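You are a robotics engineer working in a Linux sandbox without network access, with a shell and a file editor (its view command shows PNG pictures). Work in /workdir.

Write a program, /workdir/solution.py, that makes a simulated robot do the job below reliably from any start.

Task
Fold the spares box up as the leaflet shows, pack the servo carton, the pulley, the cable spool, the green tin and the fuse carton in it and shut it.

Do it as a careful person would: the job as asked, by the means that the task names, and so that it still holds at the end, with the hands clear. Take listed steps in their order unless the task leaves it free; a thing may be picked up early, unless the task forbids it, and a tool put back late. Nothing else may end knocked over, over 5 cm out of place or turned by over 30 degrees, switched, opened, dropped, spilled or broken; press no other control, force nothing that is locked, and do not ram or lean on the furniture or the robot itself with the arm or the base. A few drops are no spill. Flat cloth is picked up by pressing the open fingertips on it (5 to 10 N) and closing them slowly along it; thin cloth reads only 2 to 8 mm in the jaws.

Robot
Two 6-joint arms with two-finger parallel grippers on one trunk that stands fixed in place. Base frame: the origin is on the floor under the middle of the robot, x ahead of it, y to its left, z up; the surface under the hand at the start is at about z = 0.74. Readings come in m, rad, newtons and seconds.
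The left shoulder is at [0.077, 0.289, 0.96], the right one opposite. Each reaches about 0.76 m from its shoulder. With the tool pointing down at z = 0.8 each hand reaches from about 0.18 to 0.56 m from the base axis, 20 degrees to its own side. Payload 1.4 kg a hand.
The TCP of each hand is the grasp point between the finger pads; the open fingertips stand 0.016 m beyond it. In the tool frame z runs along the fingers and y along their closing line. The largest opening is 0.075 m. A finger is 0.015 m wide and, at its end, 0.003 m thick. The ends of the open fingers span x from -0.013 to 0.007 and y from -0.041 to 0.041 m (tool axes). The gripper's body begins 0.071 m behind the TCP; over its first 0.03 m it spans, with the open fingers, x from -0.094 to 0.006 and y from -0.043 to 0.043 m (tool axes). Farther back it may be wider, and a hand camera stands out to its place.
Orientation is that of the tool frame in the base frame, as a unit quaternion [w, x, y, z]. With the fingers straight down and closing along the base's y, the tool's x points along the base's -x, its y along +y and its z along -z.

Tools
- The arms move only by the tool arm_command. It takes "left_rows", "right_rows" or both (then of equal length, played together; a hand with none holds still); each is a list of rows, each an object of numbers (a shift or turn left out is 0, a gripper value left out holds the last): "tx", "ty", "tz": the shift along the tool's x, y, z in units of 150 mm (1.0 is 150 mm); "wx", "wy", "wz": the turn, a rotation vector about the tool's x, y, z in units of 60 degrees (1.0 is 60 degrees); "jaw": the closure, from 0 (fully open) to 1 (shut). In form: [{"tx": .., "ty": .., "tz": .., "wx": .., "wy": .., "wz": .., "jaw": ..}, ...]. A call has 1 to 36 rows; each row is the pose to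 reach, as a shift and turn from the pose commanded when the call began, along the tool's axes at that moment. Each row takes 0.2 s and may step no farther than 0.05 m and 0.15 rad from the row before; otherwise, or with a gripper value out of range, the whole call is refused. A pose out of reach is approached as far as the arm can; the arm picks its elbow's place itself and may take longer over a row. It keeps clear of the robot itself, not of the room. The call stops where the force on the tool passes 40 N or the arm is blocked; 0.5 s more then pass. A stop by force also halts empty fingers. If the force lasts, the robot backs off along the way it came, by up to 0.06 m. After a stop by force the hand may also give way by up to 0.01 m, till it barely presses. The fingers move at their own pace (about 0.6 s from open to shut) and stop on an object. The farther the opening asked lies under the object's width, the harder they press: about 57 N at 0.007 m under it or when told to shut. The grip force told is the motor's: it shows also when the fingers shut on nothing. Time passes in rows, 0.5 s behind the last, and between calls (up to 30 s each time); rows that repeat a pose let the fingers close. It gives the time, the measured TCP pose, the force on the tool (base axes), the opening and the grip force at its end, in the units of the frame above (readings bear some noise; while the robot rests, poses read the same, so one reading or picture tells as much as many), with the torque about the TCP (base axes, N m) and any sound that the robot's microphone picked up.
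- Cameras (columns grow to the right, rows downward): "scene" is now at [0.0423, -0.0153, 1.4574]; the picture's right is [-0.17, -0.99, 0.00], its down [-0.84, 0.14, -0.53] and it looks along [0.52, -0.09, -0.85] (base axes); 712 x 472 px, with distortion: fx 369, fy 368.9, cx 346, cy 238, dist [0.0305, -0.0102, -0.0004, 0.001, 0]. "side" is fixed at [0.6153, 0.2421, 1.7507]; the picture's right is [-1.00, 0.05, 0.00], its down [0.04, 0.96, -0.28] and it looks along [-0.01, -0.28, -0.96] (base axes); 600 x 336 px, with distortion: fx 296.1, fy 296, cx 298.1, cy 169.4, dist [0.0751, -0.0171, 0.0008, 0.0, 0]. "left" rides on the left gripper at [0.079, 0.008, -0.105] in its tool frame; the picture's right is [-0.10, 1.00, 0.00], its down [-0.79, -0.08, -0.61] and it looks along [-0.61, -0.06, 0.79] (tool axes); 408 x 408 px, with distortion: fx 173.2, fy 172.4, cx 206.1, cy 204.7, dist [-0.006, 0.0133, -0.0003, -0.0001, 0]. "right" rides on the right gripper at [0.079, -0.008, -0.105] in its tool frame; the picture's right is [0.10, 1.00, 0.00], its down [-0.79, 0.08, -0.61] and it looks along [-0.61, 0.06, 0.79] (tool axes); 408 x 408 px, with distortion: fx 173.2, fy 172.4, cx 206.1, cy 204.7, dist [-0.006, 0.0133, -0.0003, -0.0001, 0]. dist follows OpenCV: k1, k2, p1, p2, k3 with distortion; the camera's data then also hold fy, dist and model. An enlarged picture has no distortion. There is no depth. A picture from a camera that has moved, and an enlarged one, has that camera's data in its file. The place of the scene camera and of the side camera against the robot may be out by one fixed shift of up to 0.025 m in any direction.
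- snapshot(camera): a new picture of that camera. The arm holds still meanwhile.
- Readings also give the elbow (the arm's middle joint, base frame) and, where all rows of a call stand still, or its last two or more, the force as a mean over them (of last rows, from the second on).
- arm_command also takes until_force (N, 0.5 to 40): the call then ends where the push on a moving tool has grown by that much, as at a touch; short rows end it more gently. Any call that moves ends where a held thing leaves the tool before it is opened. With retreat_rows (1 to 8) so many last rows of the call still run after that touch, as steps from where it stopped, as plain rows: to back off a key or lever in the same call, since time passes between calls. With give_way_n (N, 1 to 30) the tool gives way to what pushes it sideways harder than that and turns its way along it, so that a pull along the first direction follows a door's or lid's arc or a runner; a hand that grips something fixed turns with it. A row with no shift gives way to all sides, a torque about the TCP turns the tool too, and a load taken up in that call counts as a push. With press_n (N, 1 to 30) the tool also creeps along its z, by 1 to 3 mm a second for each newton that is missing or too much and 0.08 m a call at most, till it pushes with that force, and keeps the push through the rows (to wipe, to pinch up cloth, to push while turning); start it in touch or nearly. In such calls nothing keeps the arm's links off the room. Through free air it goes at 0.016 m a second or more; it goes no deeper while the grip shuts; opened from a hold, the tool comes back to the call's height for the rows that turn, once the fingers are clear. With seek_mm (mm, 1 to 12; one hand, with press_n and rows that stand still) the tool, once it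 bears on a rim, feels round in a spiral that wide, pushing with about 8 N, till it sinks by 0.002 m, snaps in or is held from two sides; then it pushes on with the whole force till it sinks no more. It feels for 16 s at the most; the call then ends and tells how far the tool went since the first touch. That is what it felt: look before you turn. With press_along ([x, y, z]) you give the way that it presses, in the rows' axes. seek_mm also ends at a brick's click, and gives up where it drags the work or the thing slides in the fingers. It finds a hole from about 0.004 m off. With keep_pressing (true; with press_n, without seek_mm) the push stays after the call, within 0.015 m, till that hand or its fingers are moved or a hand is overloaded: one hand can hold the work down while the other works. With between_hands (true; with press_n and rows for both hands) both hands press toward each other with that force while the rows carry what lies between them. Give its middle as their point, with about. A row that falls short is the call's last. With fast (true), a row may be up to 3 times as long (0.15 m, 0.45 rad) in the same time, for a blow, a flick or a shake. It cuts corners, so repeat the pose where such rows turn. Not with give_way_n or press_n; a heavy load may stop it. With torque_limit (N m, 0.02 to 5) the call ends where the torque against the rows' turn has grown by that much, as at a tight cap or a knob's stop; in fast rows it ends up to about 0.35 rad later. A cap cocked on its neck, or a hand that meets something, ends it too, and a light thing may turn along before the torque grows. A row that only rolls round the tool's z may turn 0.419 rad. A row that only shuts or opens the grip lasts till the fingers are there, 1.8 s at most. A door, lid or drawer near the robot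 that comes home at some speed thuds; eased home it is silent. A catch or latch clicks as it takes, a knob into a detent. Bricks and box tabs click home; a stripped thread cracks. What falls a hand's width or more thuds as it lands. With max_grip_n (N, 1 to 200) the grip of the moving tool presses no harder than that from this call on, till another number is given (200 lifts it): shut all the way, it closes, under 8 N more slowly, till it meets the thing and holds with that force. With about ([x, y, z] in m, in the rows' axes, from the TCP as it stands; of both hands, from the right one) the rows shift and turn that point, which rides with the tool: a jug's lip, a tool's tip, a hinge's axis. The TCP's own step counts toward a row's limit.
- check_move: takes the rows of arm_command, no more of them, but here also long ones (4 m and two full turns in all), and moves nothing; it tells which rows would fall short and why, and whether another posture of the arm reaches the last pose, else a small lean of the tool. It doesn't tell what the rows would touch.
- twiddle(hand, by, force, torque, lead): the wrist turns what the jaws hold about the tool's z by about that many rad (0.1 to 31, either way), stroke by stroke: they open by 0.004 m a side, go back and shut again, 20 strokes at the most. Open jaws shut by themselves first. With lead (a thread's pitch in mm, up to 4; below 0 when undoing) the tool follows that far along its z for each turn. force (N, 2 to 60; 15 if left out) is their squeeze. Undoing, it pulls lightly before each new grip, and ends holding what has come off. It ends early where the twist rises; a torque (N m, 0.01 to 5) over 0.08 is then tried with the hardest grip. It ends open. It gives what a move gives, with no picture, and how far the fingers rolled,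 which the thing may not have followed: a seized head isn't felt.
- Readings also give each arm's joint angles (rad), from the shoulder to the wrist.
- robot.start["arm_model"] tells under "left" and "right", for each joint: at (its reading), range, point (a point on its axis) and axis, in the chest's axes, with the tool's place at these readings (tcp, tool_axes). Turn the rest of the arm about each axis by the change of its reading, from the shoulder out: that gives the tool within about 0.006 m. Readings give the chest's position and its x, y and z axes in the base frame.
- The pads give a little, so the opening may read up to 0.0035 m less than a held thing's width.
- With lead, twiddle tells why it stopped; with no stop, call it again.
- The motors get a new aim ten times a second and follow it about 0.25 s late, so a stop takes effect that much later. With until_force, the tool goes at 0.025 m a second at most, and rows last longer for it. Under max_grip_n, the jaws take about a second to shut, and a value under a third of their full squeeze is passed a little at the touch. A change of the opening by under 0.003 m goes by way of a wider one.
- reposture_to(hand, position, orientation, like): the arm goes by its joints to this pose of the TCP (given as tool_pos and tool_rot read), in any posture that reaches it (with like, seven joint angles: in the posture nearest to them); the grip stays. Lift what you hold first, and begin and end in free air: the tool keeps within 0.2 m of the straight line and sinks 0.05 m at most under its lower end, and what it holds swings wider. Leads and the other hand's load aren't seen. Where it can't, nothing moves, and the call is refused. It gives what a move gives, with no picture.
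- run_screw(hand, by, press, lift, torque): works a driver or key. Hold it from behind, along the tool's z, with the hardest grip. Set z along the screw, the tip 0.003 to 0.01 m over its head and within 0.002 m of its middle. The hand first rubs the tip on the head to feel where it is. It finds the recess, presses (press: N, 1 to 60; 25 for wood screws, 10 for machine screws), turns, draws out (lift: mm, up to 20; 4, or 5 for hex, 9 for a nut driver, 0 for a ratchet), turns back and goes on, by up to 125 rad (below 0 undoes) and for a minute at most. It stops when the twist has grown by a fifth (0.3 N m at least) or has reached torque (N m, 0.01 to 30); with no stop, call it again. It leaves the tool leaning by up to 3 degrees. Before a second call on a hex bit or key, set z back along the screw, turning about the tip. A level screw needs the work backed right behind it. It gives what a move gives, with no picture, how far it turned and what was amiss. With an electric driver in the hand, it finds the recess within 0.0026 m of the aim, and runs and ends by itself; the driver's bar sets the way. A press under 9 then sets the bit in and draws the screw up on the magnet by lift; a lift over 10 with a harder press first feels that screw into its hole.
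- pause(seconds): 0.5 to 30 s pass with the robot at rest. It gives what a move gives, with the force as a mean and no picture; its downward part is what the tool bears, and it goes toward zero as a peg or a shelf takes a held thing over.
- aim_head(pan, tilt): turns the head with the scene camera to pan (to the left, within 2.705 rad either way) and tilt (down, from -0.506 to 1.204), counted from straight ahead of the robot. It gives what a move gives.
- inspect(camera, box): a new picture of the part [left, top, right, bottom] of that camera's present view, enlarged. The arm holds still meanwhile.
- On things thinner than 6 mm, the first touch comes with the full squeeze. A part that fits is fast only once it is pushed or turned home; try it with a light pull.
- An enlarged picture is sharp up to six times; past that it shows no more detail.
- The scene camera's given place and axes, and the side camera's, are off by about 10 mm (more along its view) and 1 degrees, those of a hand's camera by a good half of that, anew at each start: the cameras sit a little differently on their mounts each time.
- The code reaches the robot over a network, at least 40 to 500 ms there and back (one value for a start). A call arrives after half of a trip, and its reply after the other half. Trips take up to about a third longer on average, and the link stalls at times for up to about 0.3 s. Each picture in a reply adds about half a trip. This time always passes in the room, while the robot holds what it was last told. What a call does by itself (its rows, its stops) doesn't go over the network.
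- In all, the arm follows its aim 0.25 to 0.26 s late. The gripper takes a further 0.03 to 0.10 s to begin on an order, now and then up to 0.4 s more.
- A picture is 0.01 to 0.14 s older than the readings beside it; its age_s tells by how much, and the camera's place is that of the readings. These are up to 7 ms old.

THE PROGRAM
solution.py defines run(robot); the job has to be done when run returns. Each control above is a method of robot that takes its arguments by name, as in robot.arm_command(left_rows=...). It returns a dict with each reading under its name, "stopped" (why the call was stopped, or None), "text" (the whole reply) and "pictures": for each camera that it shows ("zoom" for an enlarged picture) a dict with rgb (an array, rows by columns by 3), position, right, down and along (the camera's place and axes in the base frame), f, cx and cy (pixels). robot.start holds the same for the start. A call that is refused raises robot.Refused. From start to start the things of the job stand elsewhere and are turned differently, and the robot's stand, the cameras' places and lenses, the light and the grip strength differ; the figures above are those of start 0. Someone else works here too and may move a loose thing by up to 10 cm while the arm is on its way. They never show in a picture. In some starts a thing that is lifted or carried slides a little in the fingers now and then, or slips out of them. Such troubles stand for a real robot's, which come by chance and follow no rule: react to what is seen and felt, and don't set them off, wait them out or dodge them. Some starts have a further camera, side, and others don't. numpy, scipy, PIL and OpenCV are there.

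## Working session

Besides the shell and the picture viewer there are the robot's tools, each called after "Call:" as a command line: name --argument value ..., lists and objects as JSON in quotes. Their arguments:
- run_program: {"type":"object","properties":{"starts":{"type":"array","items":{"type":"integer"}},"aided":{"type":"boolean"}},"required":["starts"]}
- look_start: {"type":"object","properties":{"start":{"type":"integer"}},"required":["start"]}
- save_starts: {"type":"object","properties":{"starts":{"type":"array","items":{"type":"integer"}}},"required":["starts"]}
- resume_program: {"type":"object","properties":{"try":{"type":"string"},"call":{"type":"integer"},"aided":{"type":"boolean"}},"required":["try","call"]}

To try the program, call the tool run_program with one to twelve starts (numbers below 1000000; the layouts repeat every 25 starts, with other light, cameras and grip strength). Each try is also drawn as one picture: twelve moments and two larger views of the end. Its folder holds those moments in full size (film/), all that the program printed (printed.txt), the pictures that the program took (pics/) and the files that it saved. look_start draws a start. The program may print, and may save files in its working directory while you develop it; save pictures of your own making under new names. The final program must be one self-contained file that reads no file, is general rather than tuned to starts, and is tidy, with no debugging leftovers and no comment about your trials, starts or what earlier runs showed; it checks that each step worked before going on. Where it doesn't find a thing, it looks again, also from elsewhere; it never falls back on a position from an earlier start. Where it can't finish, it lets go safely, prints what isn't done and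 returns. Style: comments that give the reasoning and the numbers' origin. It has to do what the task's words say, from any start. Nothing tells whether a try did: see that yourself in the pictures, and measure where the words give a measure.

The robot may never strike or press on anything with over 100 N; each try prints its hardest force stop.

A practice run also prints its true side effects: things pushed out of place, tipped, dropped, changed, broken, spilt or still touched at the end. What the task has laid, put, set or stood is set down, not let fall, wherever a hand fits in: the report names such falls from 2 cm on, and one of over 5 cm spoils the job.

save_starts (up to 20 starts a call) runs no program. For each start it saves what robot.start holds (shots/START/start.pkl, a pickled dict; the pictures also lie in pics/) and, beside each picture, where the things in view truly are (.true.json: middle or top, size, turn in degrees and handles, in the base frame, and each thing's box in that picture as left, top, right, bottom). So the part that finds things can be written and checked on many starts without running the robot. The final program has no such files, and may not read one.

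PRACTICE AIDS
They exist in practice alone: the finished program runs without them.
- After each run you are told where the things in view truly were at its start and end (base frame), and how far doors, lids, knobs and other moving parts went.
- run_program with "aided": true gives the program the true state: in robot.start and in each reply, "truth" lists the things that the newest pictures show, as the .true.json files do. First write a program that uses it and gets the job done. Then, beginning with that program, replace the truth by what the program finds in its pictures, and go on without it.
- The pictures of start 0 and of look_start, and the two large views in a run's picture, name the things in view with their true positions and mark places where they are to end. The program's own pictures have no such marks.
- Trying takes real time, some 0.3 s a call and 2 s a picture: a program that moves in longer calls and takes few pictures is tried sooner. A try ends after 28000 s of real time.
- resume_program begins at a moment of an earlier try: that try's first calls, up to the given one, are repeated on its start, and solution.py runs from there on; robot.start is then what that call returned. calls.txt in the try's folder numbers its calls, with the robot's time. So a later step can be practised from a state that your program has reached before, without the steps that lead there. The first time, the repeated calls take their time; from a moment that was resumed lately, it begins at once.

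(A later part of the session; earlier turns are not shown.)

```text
truly, at the start (base frame, m): spares box middle [0.416, -0.196, 0.741], turned -57.0 degrees; servo carton middle [0.474, 0.145, 0.757], turned 107.0 degrees; spares box inside top [0.418, -0.195, 0.743], turned -57.0 degrees; pulley middle [0.449, 0.242, 0.756], turned 107.0 degrees; cable spool middle [0.57, 0.173, 0.756], turned 107.0 degrees; green tin middle [0.564, 0.278, 0.756], turned 107.0 degrees; fuse carton middle [0.656, 0.21, 0.755], turned 107.0 degrees; spares box left side middle [0.343, -0.083, 0.741], turned to 0.0 degrees (shut 90.0, open 0.0); spares box left front ear middle [0.258, -0.139, 0.741], turned to -0.0 degrees (shut 90.0, open 0.0); spares box left back ear middle [0.425, -0.03, 0.741], turned to 0.0 degrees (shut 90.0, open 0.0); spares box front wall middle [0.333, -0.25, 0.741], turned to -0.0 degrees (shut 90.0, open 0.0); spares box back wall middle [0.499, -0.141, 0.741], turned to -0.0 degrees (shut 90.0, open 0.0); spares box wall top middle [0.311, -0.264, 0.741], turned to -0.0 degrees (shut 90.0, open 0.0); spares box inner wall middle [0.29, -0.278, 0.741], turned to -0.0 degrees (shut 90.0, open 0.0); spares box left lid wing middle [0.512, 0.015, 0.741], turned to 0.0 degrees (shut 90.0, open 0.0); spares tray middle [0.55, 0.219, 0.746], turned 107.0 degrees
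truly, at the end (base frame, m): spares box middle [0.394, -0.059, 0.741], turned -177.0 degrees; servo carton middle [0.358, -0.096, 0.756], turned -163.0 degrees; spares box inside top [0.394, -0.061, 0.743], turned -177.0 degrees; pulley middle [0.433, -0.093, 0.755], turned 128.0 degrees; cable spool middle [0.327, -0.032, 0.755], turned 169.0 degrees; green tin middle [0.395, -0.03, 0.755], turned 34.0 degrees; fuse carton middle [0.458, -0.027, 0.754], turned 122.0 degrees; spares box right front ear middle [0.307, 0.01, 0.764], turned to 89.6 degrees (shut 90.0, open 0.0); spares box wall top middle [0.39, 0.015, 0.787], turned to 80.6 degrees (shut 90.0, open 0.0); spares box front wall middle [0.39, 0.018, 0.764], turned to 89.4 degrees (shut 90.0, open 0.0); spares box inner wall middle [0.39, 0.011, 0.766], turned to 98.4 degrees (shut 90.0, open 0.0); spares box lid flap middle [0.391, 0.006, 0.762], turned to 84.6 degrees (shut 90.0, open 0.0); spares tray middle [0.555, 0.219, 0.746], turned 106.0 degrees; spares box left front ear middle [0.473, 0.019, 0.764], turned to 89.6 degrees (shut 90.0, open 0.0); spares box right side middle [0.282, -0.065, 0.764], turned to 89.7 degrees (shut 90.0, open 0.0); spares box right lid wing middle [0.289, -0.069, 0.766], turned to 94.5 degrees (shut 90.0, open 0.0)
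truly, parts that move: spares box left side turns from 90 (shut) to 0 (open) degrees: 0 at the start, 0 to 137.9 on the way, 89.7 at the end; spares box left front ear turns from 90 (shut) to 0 (open) degrees: -0 at the start, -7.2 to 139.8 on the way, 89.6 at the end; spares box left back ear turns from 90 (shut) to 0 (open) degrees: 0 at the start, -7.2 to 155.9 on the way, 89.4 at the end; spares box front wall turns from 90 (shut) to 0 (open) degrees: -0 at the start, -0.1 to 93.5 on the way, 89.4 at the end; spares box back wall turns from 90 (shut) to 0 (open) degrees: -0 at the start, -0.1 to 90.6 on the way, 87.5 at the end; spares box wall top turns from 90 (shut) to 0 (open) degrees: -0 at the start, -0 to 98.3 on the way, 80.6 at the end; spares box inner wall turns from 90 (shut) to 0 (open) degrees: -0 at the start, -0.8 to 109.5 on the way, 98.4 at the end; spares box left lid wing turns from 90 (shut) to 0 (open) degrees: 0 at the start, 0 to 163.1 on the way, 96.9 at the end
Trying again, since the box does not look as it should.
Trying again, since the lid's flap would not go in.
Trying again, since the lid's flap would not go in.
The box is folded, packed and shut.

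start 331: the program ran to its end; ended at 1521 s after 645 calls; force stops 0; side effects: none; picture: runs/083_start331/film.png
truly, at the start (base frame, m): spares box middle [0.256, -0.249, 0.741], turned -142.0 degrees; servo carton middle [0.597, -0.156, 0.757], turned 130.0 degrees; spares box inside top [0.257, -0.25, 0.743], turned -142.0 degrees; pulley middle [0.537, -0.076, 0.756], turned 130.0 degrees; cable spool middle [0.676, -0.093, 0.756], turned 130.0 degrees; green tin middle [0.63, 0.001, 0.756], turned 130.0 degrees; fuse carton middle [0.741, -0.026, 0.755], turned 130.0 degrees; spares box back wall middle [0.317, -0.327, 0.741], turned to -0.0 degrees (shut 90.0, open 0.0); spares box left side middle [0.362, -0.166, 0.741], turned to 0.0 degrees (shut 90.0, open 0.0); spares box left back ear middle [0.422, -0.244, 0.741], turned to 0.0 degrees (shut 90.0, open 0.0); spares box front wall middle [0.195, -0.17, 0.741], turned to -0.0 degrees (shut 90.0, open 0.0); spares box left front ear middle [0.299, -0.086, 0.741], turned to -0.0 degrees (shut 90.0, open 0.0); spares box wall top middle [0.179, -0.15, 0.741], turned to -0.0 degrees (shut 90.0, open 0.0); spares box lid middle [0.375, -0.401, 0.741], turned to 0.0 degrees (shut 90.0, open 0.0); spares box right side middle [0.15, -0.331, 0.741], turned to 0.0 degrees (shut 90.0, open 0.0); spares box left lid wing middle [0.474, -0.327, 0.741], turned to 0.0 degrees (shut 90.0, open 0.0)
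truly, at the end (base frame, m): spares box middle [0.359, -0.22, 0.741], turned -178.0 degrees; servo carton middle [0.324, -0.254, 0.756], turned 167.0 degrees; spares box inside top [0.359, -0.222, 0.743], turned -178.0 degrees; pulley middle [0.399, -0.253, 0.755], turned 146.0 degrees; cable spool middle [0.294, -0.195, 0.755], turned 150.0 degrees; green tin middle [0.36, -0.193, 0.755], turned 158.0 degrees; fuse carton middle [0.42, -0.189, 0.754], turned 153.0 degrees; spares box right back ear middle [0.275, -0.297, 0.764], turned to 89.5 degrees (shut 90.0, open 0.0); spares box back wall middle [0.362, -0.298, 0.764], turned to 87.4 degrees (shut 90.0, open 0.0); spares box right lid wing middle [0.254, -0.229, 0.766], turned to 96.5 degrees (shut 90.0, open 0.0); spares box right side middle [0.248, -0.224, 0.764], turned to 89.7 degrees (shut 90.0, open 0.0); spares box lid middle [0.359, -0.227, 0.783], turned to 95.2 degrees (shut 90.0, open 0.0); yellow duster middle [0.04, -0.677, 0.756]; spares box left back ear middle [0.448, -0.291, 0.764], turned to 89.4 degrees (shut 90.0, open 0.0); wash dish middle [0.044, -0.679, 0.753], turned -135.0 degrees; box leaflet middle [0.556, -0.588, 0.873], turned -130.0 degrees
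truly, parts that move: spares box back wall turns from 90 (shut) to 0 (open) degrees: -0 at the start, -0.4 to 90.6 on the way, 87.4 at the end; spares box left side turns from 90 (shut) to 0 (open) degrees: 0 at the start, 0 to 136.5 on the way, 90.1 at the end; spares box left back ear turns from 90 (shut) to 0 (open) degrees: 0 at the start, -4.4 to 156.1 on the way, 89.4 at the end; spares box front wall turns from 90 (shut) to 0 (open) degrees: -0 at the start, -4.2 to 93.8 on the way, 89.4 at the end; spares box left front ear turns from 90 (shut) to 0 (open) degrees: -0 at the start, -4.4 to 141.1 on the way, 89.6 at the end; spares box wall top turns from 90 (shut) to 0 (open) degrees: -0 at the start, -0 to 98.4 on the way, 86.5 at the end; spares box lid turns from 90 (shut) to 0 (open) degrees: 0 at the start, -1.5 to 95.2 on the way, 95.2 at the end; spares box right side turns from 90 (shut) to 0 (open) degrees: 0 at the start, 0 to 137.5 on the way, 89.7 at the end
Trying again, since the right front ear jammed.
Trying again, since the back wall would not stay bent.
The box is folded, packed and shut.

start 332: the program ran to its end; ended at 1553 s after 648 calls; force stops 2, the hardest at 40 N; side effects: none; picture: runs/083_start332/film.png
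truly, at the start (base frame, m): spares box middle [0.327, -0.118, 0.741], turned -152.0 degrees; servo carton middle [0.69, 0.172, 0.757], turned -39.0 degrees; spares box inside top [0.328, -0.119, 0.743], turned -152.0 degrees; pulley middle [0.764, 0.105, 0.756], turned -39.0 degrees; cable spool middle [0.625, 0.096, 0.756], turned -39.0 degrees; green tin middle [0.688, 0.012, 0.756], turned -39.0 degrees; fuse carton middle [0.574, 0.018, 0.755], turned -39.0 degrees; spares box left front ear middle [0.398, 0.035, 0.741], turned to -0.0 degrees (shut 90.0, open 0.0); spares box inner wall middle [0.257, 0.015, 0.741], turned to -0.0 degrees (shut 90.0, open 0.0); spares box front wall middle [0.281, -0.03, 0.741], turned to -0.0 degrees (shut 90.0, open 0.0); spares box wall top middle [0.269, -0.007, 0.741], turned to -0.0 degrees (shut 90.0, open 0.0); spares box right side middle [0.209, -0.18, 0.741], turned to 0.0 degrees (shut 90.0, open 0.0); spares box right front ear middle [0.161, -0.09, 0.741], turned to -0.0 degrees (shut 90.0, open 0.0); spares box back wall middle [0.374, -0.206, 0.741], turned to -0.0 degrees (shut 90.0, open 0.0); spares box right back ear middle [0.255, -0.268, 0.741], turned to 0.0 degrees (shut 90.0, open 0.0); spares box left side middle [0.446, -0.055, 0.741], turned to 0.0 degrees (shut 90.0, open 0.0)
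truly, at the end (base frame, m): spares box middle [0.365, -0.164, 0.741], turned -178.0 degrees; servo carton middle [0.33, -0.201, 0.756], turned -179.0 degrees; spares box inside top [0.365, -0.165, 0.743], turned -178.0 degrees; pulley middle [0.404, -0.196, 0.755], turned -77.0 degrees; cable spool middle [0.295, -0.134, 0.755], turned 60.0 degrees; green tin middle [0.367, -0.136, 0.755], turned -112.0 degrees; fuse carton middle [0.43, -0.135, 0.754], turned 91.0 degrees; yellow duster middle [0.111, -0.607, 0.756]; wash dish middle [0.114, -0.608, 0.753], turned -135.0 degrees; spares box right back ear middle [0.281, -0.24, 0.764], turned to 89.4 degrees (shut 90.0, open 0.0); spares box back wall middle [0.367, -0.241, 0.764], turned to 87.4 degrees (shut 90.0, open 0.0); spares box right lid wing middle [0.26, -0.172, 0.766], turned to 95.6 degrees (shut 90.0, open 0.0); spares box right side middle [0.253, -0.168, 0.764], turned to 89.7 degrees (shut 90.0, open 0.0); red cloth middle [0.271, -0.765, 0.754]; spares box lid middle [0.365, -0.171, 0.783], turned to 95.2 degrees (shut 90.0, open 0.0); wash dish middle [0.271, -0.765, 0.753], turned -135.0 degrees
truly, parts that move: spares box left front ear turns from 90 (shut) to 0 (open) degrees: -0 at the start, -6.4 to 145.2 on the way, 89.6 at the end; spares box inner wall turns from 90 (shut) to 0 (open) degrees: -0 at the start, -0.6 to 108.9 on the way, 92.7 at the end; spares box front wall turns from 90 (shut) to 0 (open) degrees: -0 at the start, -0.2 to 93.5 on the way, 89.4 at the end; spares box wall top turns from 90 (shut) to 0 (open) degrees: -0 at the start, -0 to 98.3 on the way, 86.4 at the end; spares box right side turns from 90 (shut) to 0 (open) degrees: 0 at the start, 0 to 138.8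 on the way, 89.7 at the end; spares box right front ear turns from 90 (shut) to 0 (open) degrees: -0 at the start, -9 to 136.6 on the way, 89.6 at the end; spares box back wall turns from 90 (shut) to 0 (open) degrees: -0 at the start, -0.3 to 90.6 on the way, 87.4 at the end; spares box right back ear turns from 90 (shut) to 0 (open) degrees: 0 at the start, -9 to 163 on the way, 89.4 at the end
Trying again, since the left side would not fold.
Trying again, since no hand can get at the lid.
The box is folded, packed and shut.

start 333: the program ran to its end; ended at 1424 s after 587 calls; force stops 1, the hardest at 40 N; side effects: none; picture: runs/083_start333/film.png
truly, at the start (base frame, m): spares box middle [0.357, -0.248, 0.741], turned -160.0 degrees; servo carton middle [0.697, 0.088, 0.757], turned -88.0 degrees; spares box inside top [0.357, -0.249, 0.743], turned -160.0 degrees; pulley middle [0.695, -0.012, 0.756], turned -88.0 degrees; cable spool middle [0.597, 0.087, 0.756], turned -88.0 degrees; green tin middle [0.575, -0.015, 0.756], turned -88.0 degrees; fuse carton middle [0.504, 0.075, 0.755], turned -88.0 degrees; spares box front wall middle [0.322, -0.155, 0.741], turned to -0.0 degrees (shut 90.0, open 0.0); spares box wall top middle [0.313, -0.13, 0.741], turned to -0.0 degrees (shut 90.0, open 0.0); spares box inner wall middle [0.304, -0.107, 0.741], turned to 0.0 degrees (shut 90.0, open 0.0); spares box right front ear middle [0.195, -0.199, 0.741], turned to -0.0 degrees (shut 90.0, open 0.0); spares box right side middle [0.231, -0.295, 0.741], turned to 0.0 degrees (shut 90.0, open 0.0); spares box left front ear middle [0.446, -0.105, 0.741], turned to -0.0 degrees (shut 90.0, open 0.0); spares box left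 side middle [0.482, -0.201, 0.741], turned to 0.0 degrees (shut 90.0, open 0.0); spares box back wall middle [0.391, -0.341, 0.741], turned to -0.0 degrees (shut 90.0, open 0.0); spares box right back ear middle [0.266, -0.387, 0.741], turned to 0.0 degrees (shut 90.0, open 0.0)
truly, at the end (base frame, m): spares box middle [0.355, -0.232, 0.741], turned 177.0 degrees; servo carton middle [0.315, -0.261, 0.756], turned 175.0 degrees; spares box inside top [0.355, -0.234, 0.743], turned 177.0 degrees; pulley middle [0.39, -0.267, 0.755], turned -140.0 degrees; cable spool middle [0.295, -0.203, 0.755], turned 11.0 degrees; green tin middle [0.358, -0.205, 0.755], turned 91.0 degrees; fuse carton middle [0.419, -0.21, 0.754], turned -139.0 degrees; spares box right back ear middle [0.265, -0.301, 0.764], turned to 89.4 degrees (shut 90.0, open 0.0); yellow duster middle [0.111, -0.677, 0.756]; spares box back wall middle [0.351, -0.31, 0.764], turned to 87.4 degrees (shut 90.0, open 0.0); wash dish middle [0.114, -0.679, 0.753], turned -135.0 degrees; spares box right lid wing middle [0.25, -0.231, 0.767], turned to 95.7 degrees (shut 90.0, open 0.0); spares box right side middle [0.244, -0.226, 0.764], turned to 89.6 degrees (shut 90.0, open 0.0); spares box lid middle [0.355, -0.239, 0.784], turned to 94.6 degrees (shut 90.0, open 0.0); spares box left back ear middle [0.437, -0.311, 0.764], turned to 89.4 degrees (shut 90.0, open 0.0); spares box right front ear middle [0.276, -0.154, 0.764], turned to 89.6 degrees (shut 90.0, open 0.0)
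truly, parts that move: spares box front wall turns from 90 (shut) to 0 (open) degrees: -0 at the start, -0.2 to 93.4 on the way, 89.3 at the end; spares box wall top turns from 90 (shut) to 0 (open) degrees: -0 at the start, -0 to 98.4 on the way, 89 at the end; spares box inner wall turns from 90 (shut) to 0 (open) degrees: 0 at the start, -0.7 to 101.8 on the way, 90.1 at the end; spares box right front ear turns from 90 (shut) to 0 (open) degrees: -0 at the start, -6.2 to 139.4 on the way, 89.6 at the end; spares box right side turns from 90 (shut) to 0 (open) degrees: 0 at the start, 0 to 137.4 on the way, 89.6 at the end; spares box left front ear turns from 90 (shut) to 0 (open) degrees: -0 at the start, -1.1 to 143.4 on the way, 89.6 at the end; spares box left side turns from 90 (shut) to 0 (open) degrees: 0 at the start, 0 to 134.8 on the way, 89.6 at the end; spares box back wall turns from 90 (shut) to 0 (open) degrees: -0 at the start, -0.4 to 90.6 on the way, 87.4 at the end
Trying again, since the lid does not stay shut.
The box is folded, packed and shut.

start 334: the program ran to its end; ended at 1511 s after 646 calls; force stops 1, the hardest at 40 N; side effects: none; picture: runs/083_start334/film.png
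truly, at the start (base frame, m): spares box middle [0.461, -0.186, 0.741], turned -117.0 degrees; servo carton middle [0.34, 0.213, 0.757], turned 73.0 degrees; spares box inside top [0.462, -0.187, 0.743], turned -117.0 degrees; pulley middle [0.374, 0.306, 0.756], turned 73.0 degrees; cable spool middle [0.434, 0.181, 0.756], turned 73.0 degrees; green tin middle [0.489, 0.27, 0.756], turned 73.0 degrees; fuse carton middle [0.526, 0.162, 0.755], turned 73.0 degrees; spares box inner wall middle [0.326, -0.119, 0.741], turned to 0.0 degrees (shut 90.0, open 0.0); spares box wall top middle [0.349, -0.13, 0.741], turned to -0.0 degrees (shut 90.0, open 0.0); spares box front wall middle [0.372, -0.141, 0.741], turned to -0.0 degrees (shut 90.0, open 0.0); spares tray middle [0.445, 0.23, 0.746], turned 73.0 degrees; spares box left front ear middle [0.429, -0.02, 0.741], turned to -0.0 degrees (shut 90.0, open 0.0); spares box right front ear middle [0.31, -0.26, 0.741], turned to -0.0 degrees (shut 90.0, open 0.0); spares box left side middle [0.521, -0.066, 0.741], turned to 0.0 degrees (shut 90.0, open 0.0); spares box right side middle [0.401, -0.306, 0.741], turned to 0.0 degrees (shut 90.0, open 0.0); spares box back wall middle [0.549, -0.23, 0.741], turned to -0.0 degrees (shut 90.0, open 0.0)
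truly, at the end (base frame, m): spares box middle [0.397, -0.027, 0.741], turned 160.0 degrees; servo carton middle [0.35, -0.046, 0.756], turned -19.0 degrees; spares box inside top [0.396, -0.029, 0.743], turned 160.0 degrees; pulley middle [0.422, -0.069, 0.755], turned 2.0 degrees; cable spool middle [0.347, 0.025, 0.755], turned 125.0 degrees; green tin middle [0.41, 0.0, 0.755], turned 48.0 degrees; fuse carton middle [0.47, -0.024, 0.754], turned 25.0 degrees; spares box right front ear middle [0.344, 0.07, 0.764], turned to 89.6 degrees (shut 90.0, open 0.0); spares tray middle [0.449, 0.23, 0.746], turned 72.0 degrees; spares box right side middle [0.292, 0.011, 0.764], turned to 89.7 degrees (shut 90.0, open 0.0); spares box wall top middle [0.422, 0.042, 0.786], turned to 92.4 degrees (shut 90.0, open 0.0); spares box right lid wing middle [0.297, 0.004, 0.766], turned to 98.8 degrees (shut 90.0, open 0.0); spares box front wall middle [0.423, 0.045, 0.764], turned to 89.4 degrees (shut 90.0, open 0.0); spares box inner wall middle [0.421, 0.038, 0.764], turned to 86.7 degrees (shut 90.0, open 0.0); spares box lid flap middle [0.419, 0.034, 0.762], turned to 84.4 degrees (shut 90.0, open 0.0); spares box lid middle [0.394, -0.034, 0.783], turned to 95.2 degrees (shut 90.0, open 0.0)
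truly, parts that move: spares box inner wall turns from 90 (shut) to 0 (open) degrees: 0 at the start, -0.9 to 105.8 on the way, 86.7 at the end; spares box wall top turns from 90 (shut) to 0 (open) degrees: -0 at the start, -0 to 98.1 on the way, 92.4 at the end; spares box front wall turns from 90 (shut) to 0 (open) degrees: -0 at the start, -0.2 to 93.5 on the way, 89.4 at the end; spares box left front ear turns from 90 (shut) to 0 (open) degrees: -0 at the start, -2.8 to 141 on the way, 89.6 at the end; spares box right front ear turns from 90 (shut) to 0 (open) degrees: -0 at the start, -4.9 to 138.3 on the way, 89.6 at the end; spares box left side turns from 90 (shut) to 0 (open) degrees: 0 at the start, 0 to 135.8 on the way, 89.4 at the end; spares box right side turns from 90 (shut) to 0 (open) degrees: 0 at the start, 0 to 136.8 on the way, 89.7 at the end; spares box back wall turns from 90 (shut) to 0 (open) degrees: -0 at the start, -0.7 to 90.7 on the way, 87.4 at the end
The box is folded, packed and shut.
```

```bash
cd /workdir/dev; cat ends.py; python3 ends.py 083; python3 -c "
from PIL import Image; print(Image.open('a.png').size)"
```

```text
import glob,sys,cv2,numpy as np
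ims=[]
for d in sorted(glob.glob(f'/workdir/runs/{sys.argv[1]}_*')):
    f=sorted(glob.glob(d+'/film/*'))
    f=[x for x in f if 'end' not in x.split('/')[-1]][-1]
    im=cv2.imread(f);h,w=im.shape[:2];im=cv2.resize(im[int(.15*h):int(.9*h),int(.1*w):],(480,266))
    cv2.putText(im,d[-3:],(5,22),0,.7,(255,255,255),2);ims.append(im)
while len(ims)%3:ims.append(ims[0]*0)
cv2.imwrite('a.png',np.vstack([np.hstack(ims[i:i+3]) for i in range(0,len(ims),3)]))
(1440, 1064)
```

View /workdir/runs/083_start330/film.png

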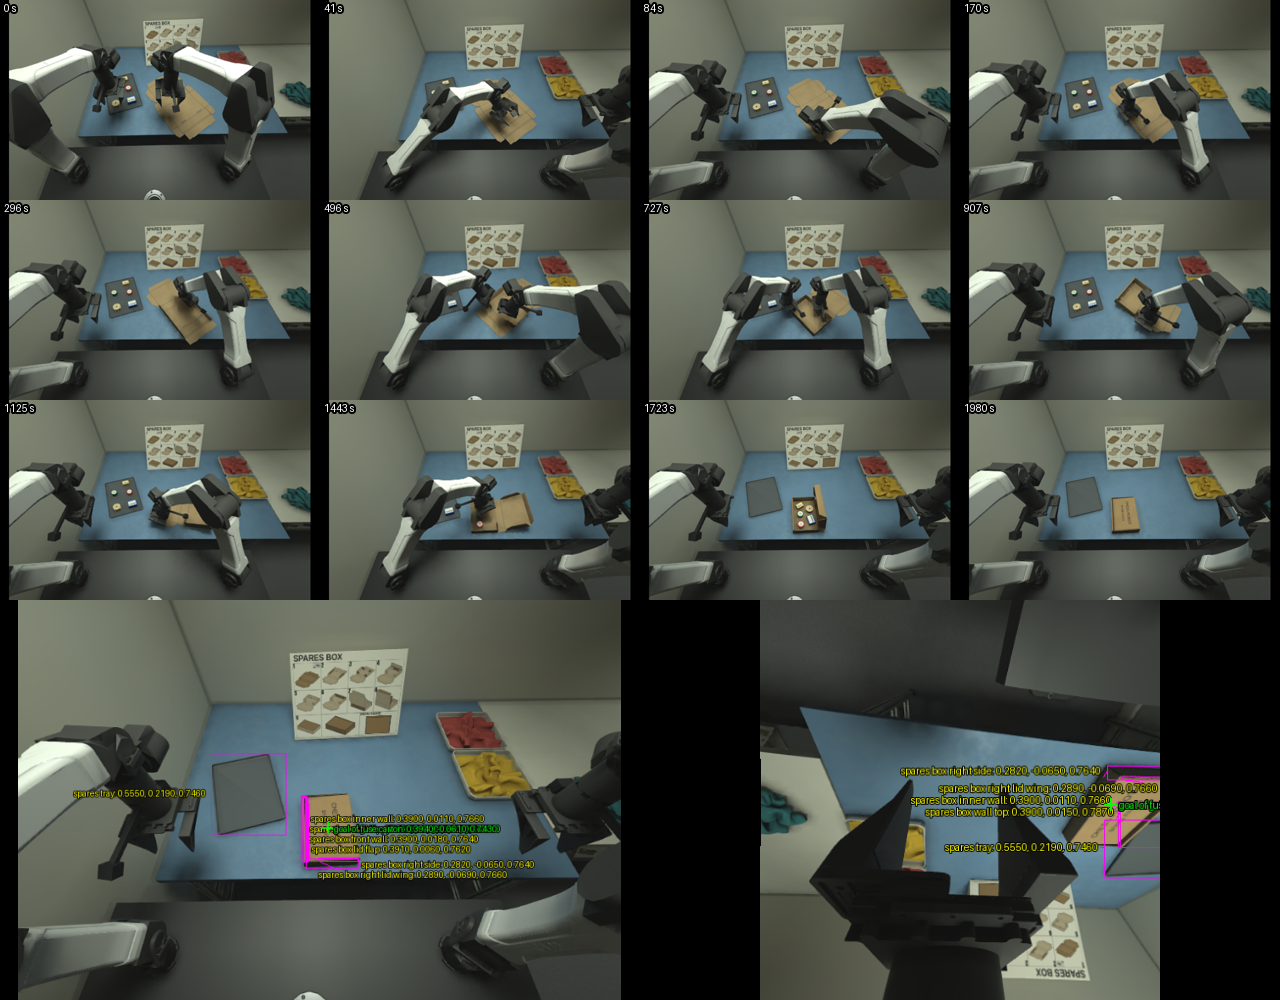

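View /workdir/dev/a.png

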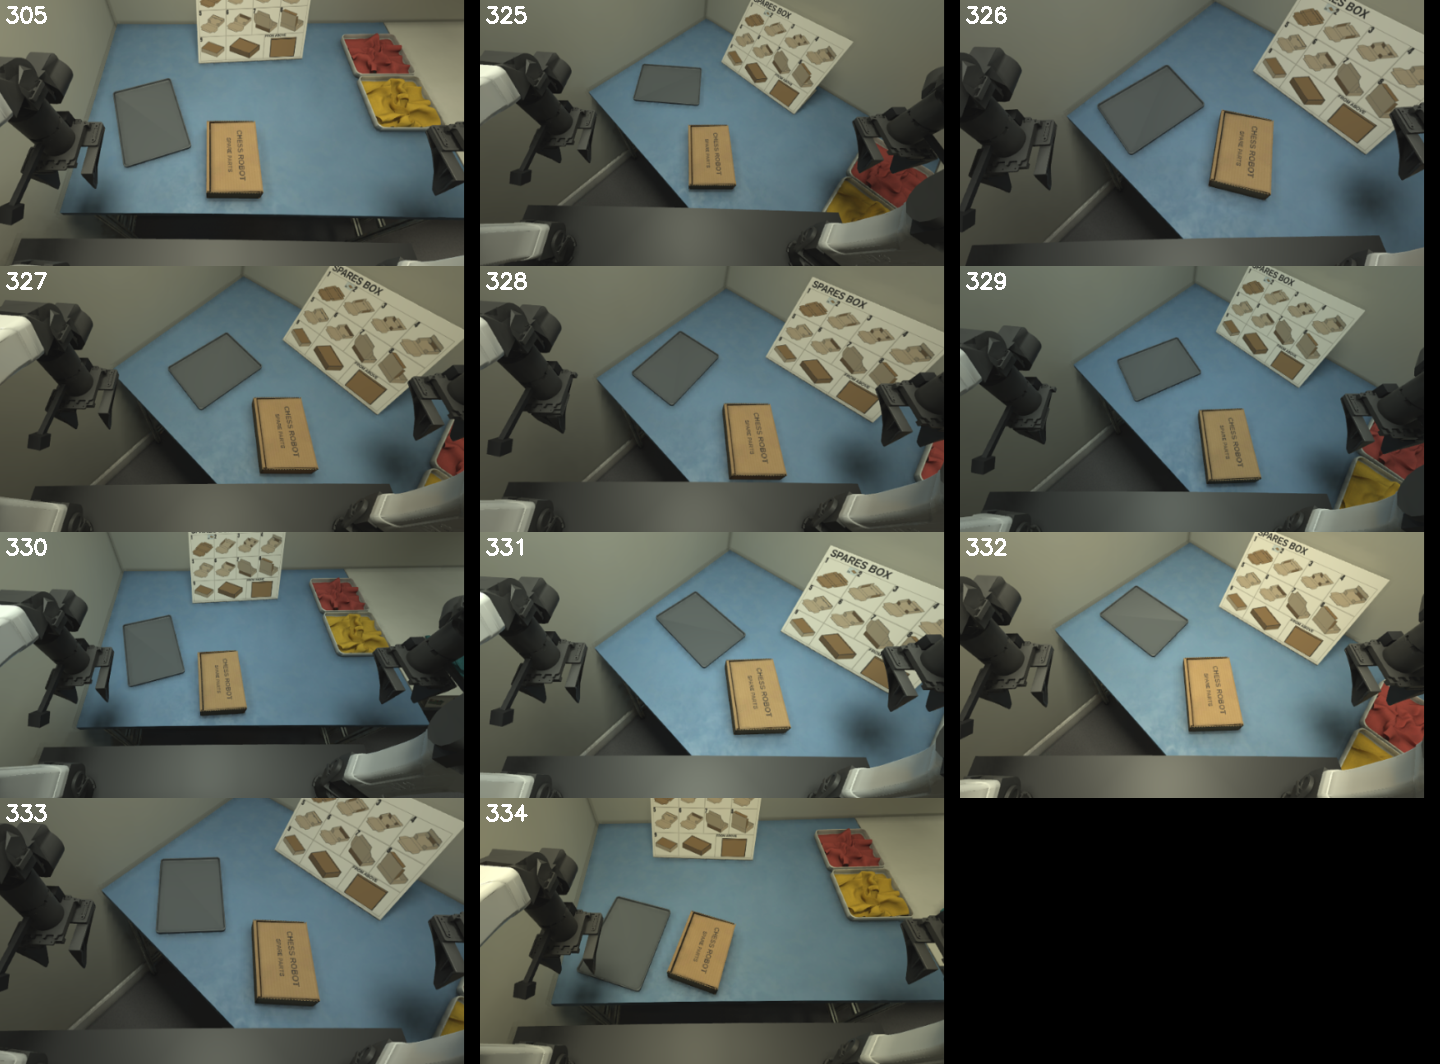

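```bash
cd /workdir; cmp solution.py dev/old/solution_083.py && echo "unchanged since the run"; grep -nE "open\(|pickle|imwrite|imread|np\.load|truth|TEST|DEBUG|start [0-9]" solution.py; grep -nE "^(import|from) " solution.py; grep -n "print(" solution.py; sed -n 1,40p solution.py; grep -c "Trying again" runs/083_*/printed.txt; grep -il "slip\|fell\|thud" runs/083_*/*.txt
```

```text
unchanged since the run
11:import copy
12:import itertools
13:import math
14:import re
16:import cv2
17:import numpy as np
18:from scipy.ndimage import distance_transform_edt, map_coordinates
19:from scipy.sparse import coo_matrix
20:from scipy.sparse.csgraph import dijkstra
21:from scipy.spatial import cKDTree
22:from scipy.spatial.distance import cdist
2495:                print(f'Trying again, since {failure}.')
2503:                print(f'While clearing up: {failure!r}.')
3062:        print('The box is folded, packed and shut.')
3066:        print(f'Giving up: {failure!r}. Not done:', ', '.join(left))
"""Folds the spares box as its leaflet shows, packs the five things into it and shuts it.

The flat blank first serves as a target on which both arms and the cameras are calibrated. A model of
the box is then laid over a hand camera's picture before and after each move. That tells where the box
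stands and how far each crease has sprung back, and a move that hasn't worked is done again.

The folds go in the leaflet's order: sides, ears, front wall with its top and inner wall, back wall,
wings and flap, and the lid after the packing. For each there are many ways to hold the hands; the
planner takes one that has room, and slides the box to another place on the table if none has.
"""
import copy
import itertools
import math
import re

import cv2
import numpy as np
from scipy.ndimage import distance_transform_edt, map_coordinates
from scipy.sparse import coo_matrix
from scipy.sparse.csgraph import dijkstra
from scipy.spatial import cKDTree
from scipy.spatial.distance import cdist


# ---------------------------------------------------------------- geometry
# Lengths are in mm throughout (the robot's metres are converted where they come in and go out),
# poses are 4x4 matrices, and angles are in degrees except for joint angles.

EX, EY, UP = np.eye(3)
TABLE_Z = 740.0


class Failed(Exception):
    """A step that could not be done or could not be confirmed."""


def unit(v):
    v = np.asarray(v, float)
    return v / np.linalg.norm(v)

runs/083_start305/printed.txt:3
runs/083_start325/printed.txt:0
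runs/083_start326/printed.txt:0
runs/083_start327/printed.txt:2
runs/083_start328/printed.txt:0
runs/083_start329/printed.txt:0
runs/083_start330/printed.txt:3
runs/083_start331/printed.txt:2
runs/083_start332/printed.txt:2
runs/083_start333/printed.txt:1
runs/083_start334/printed.txt:0
```

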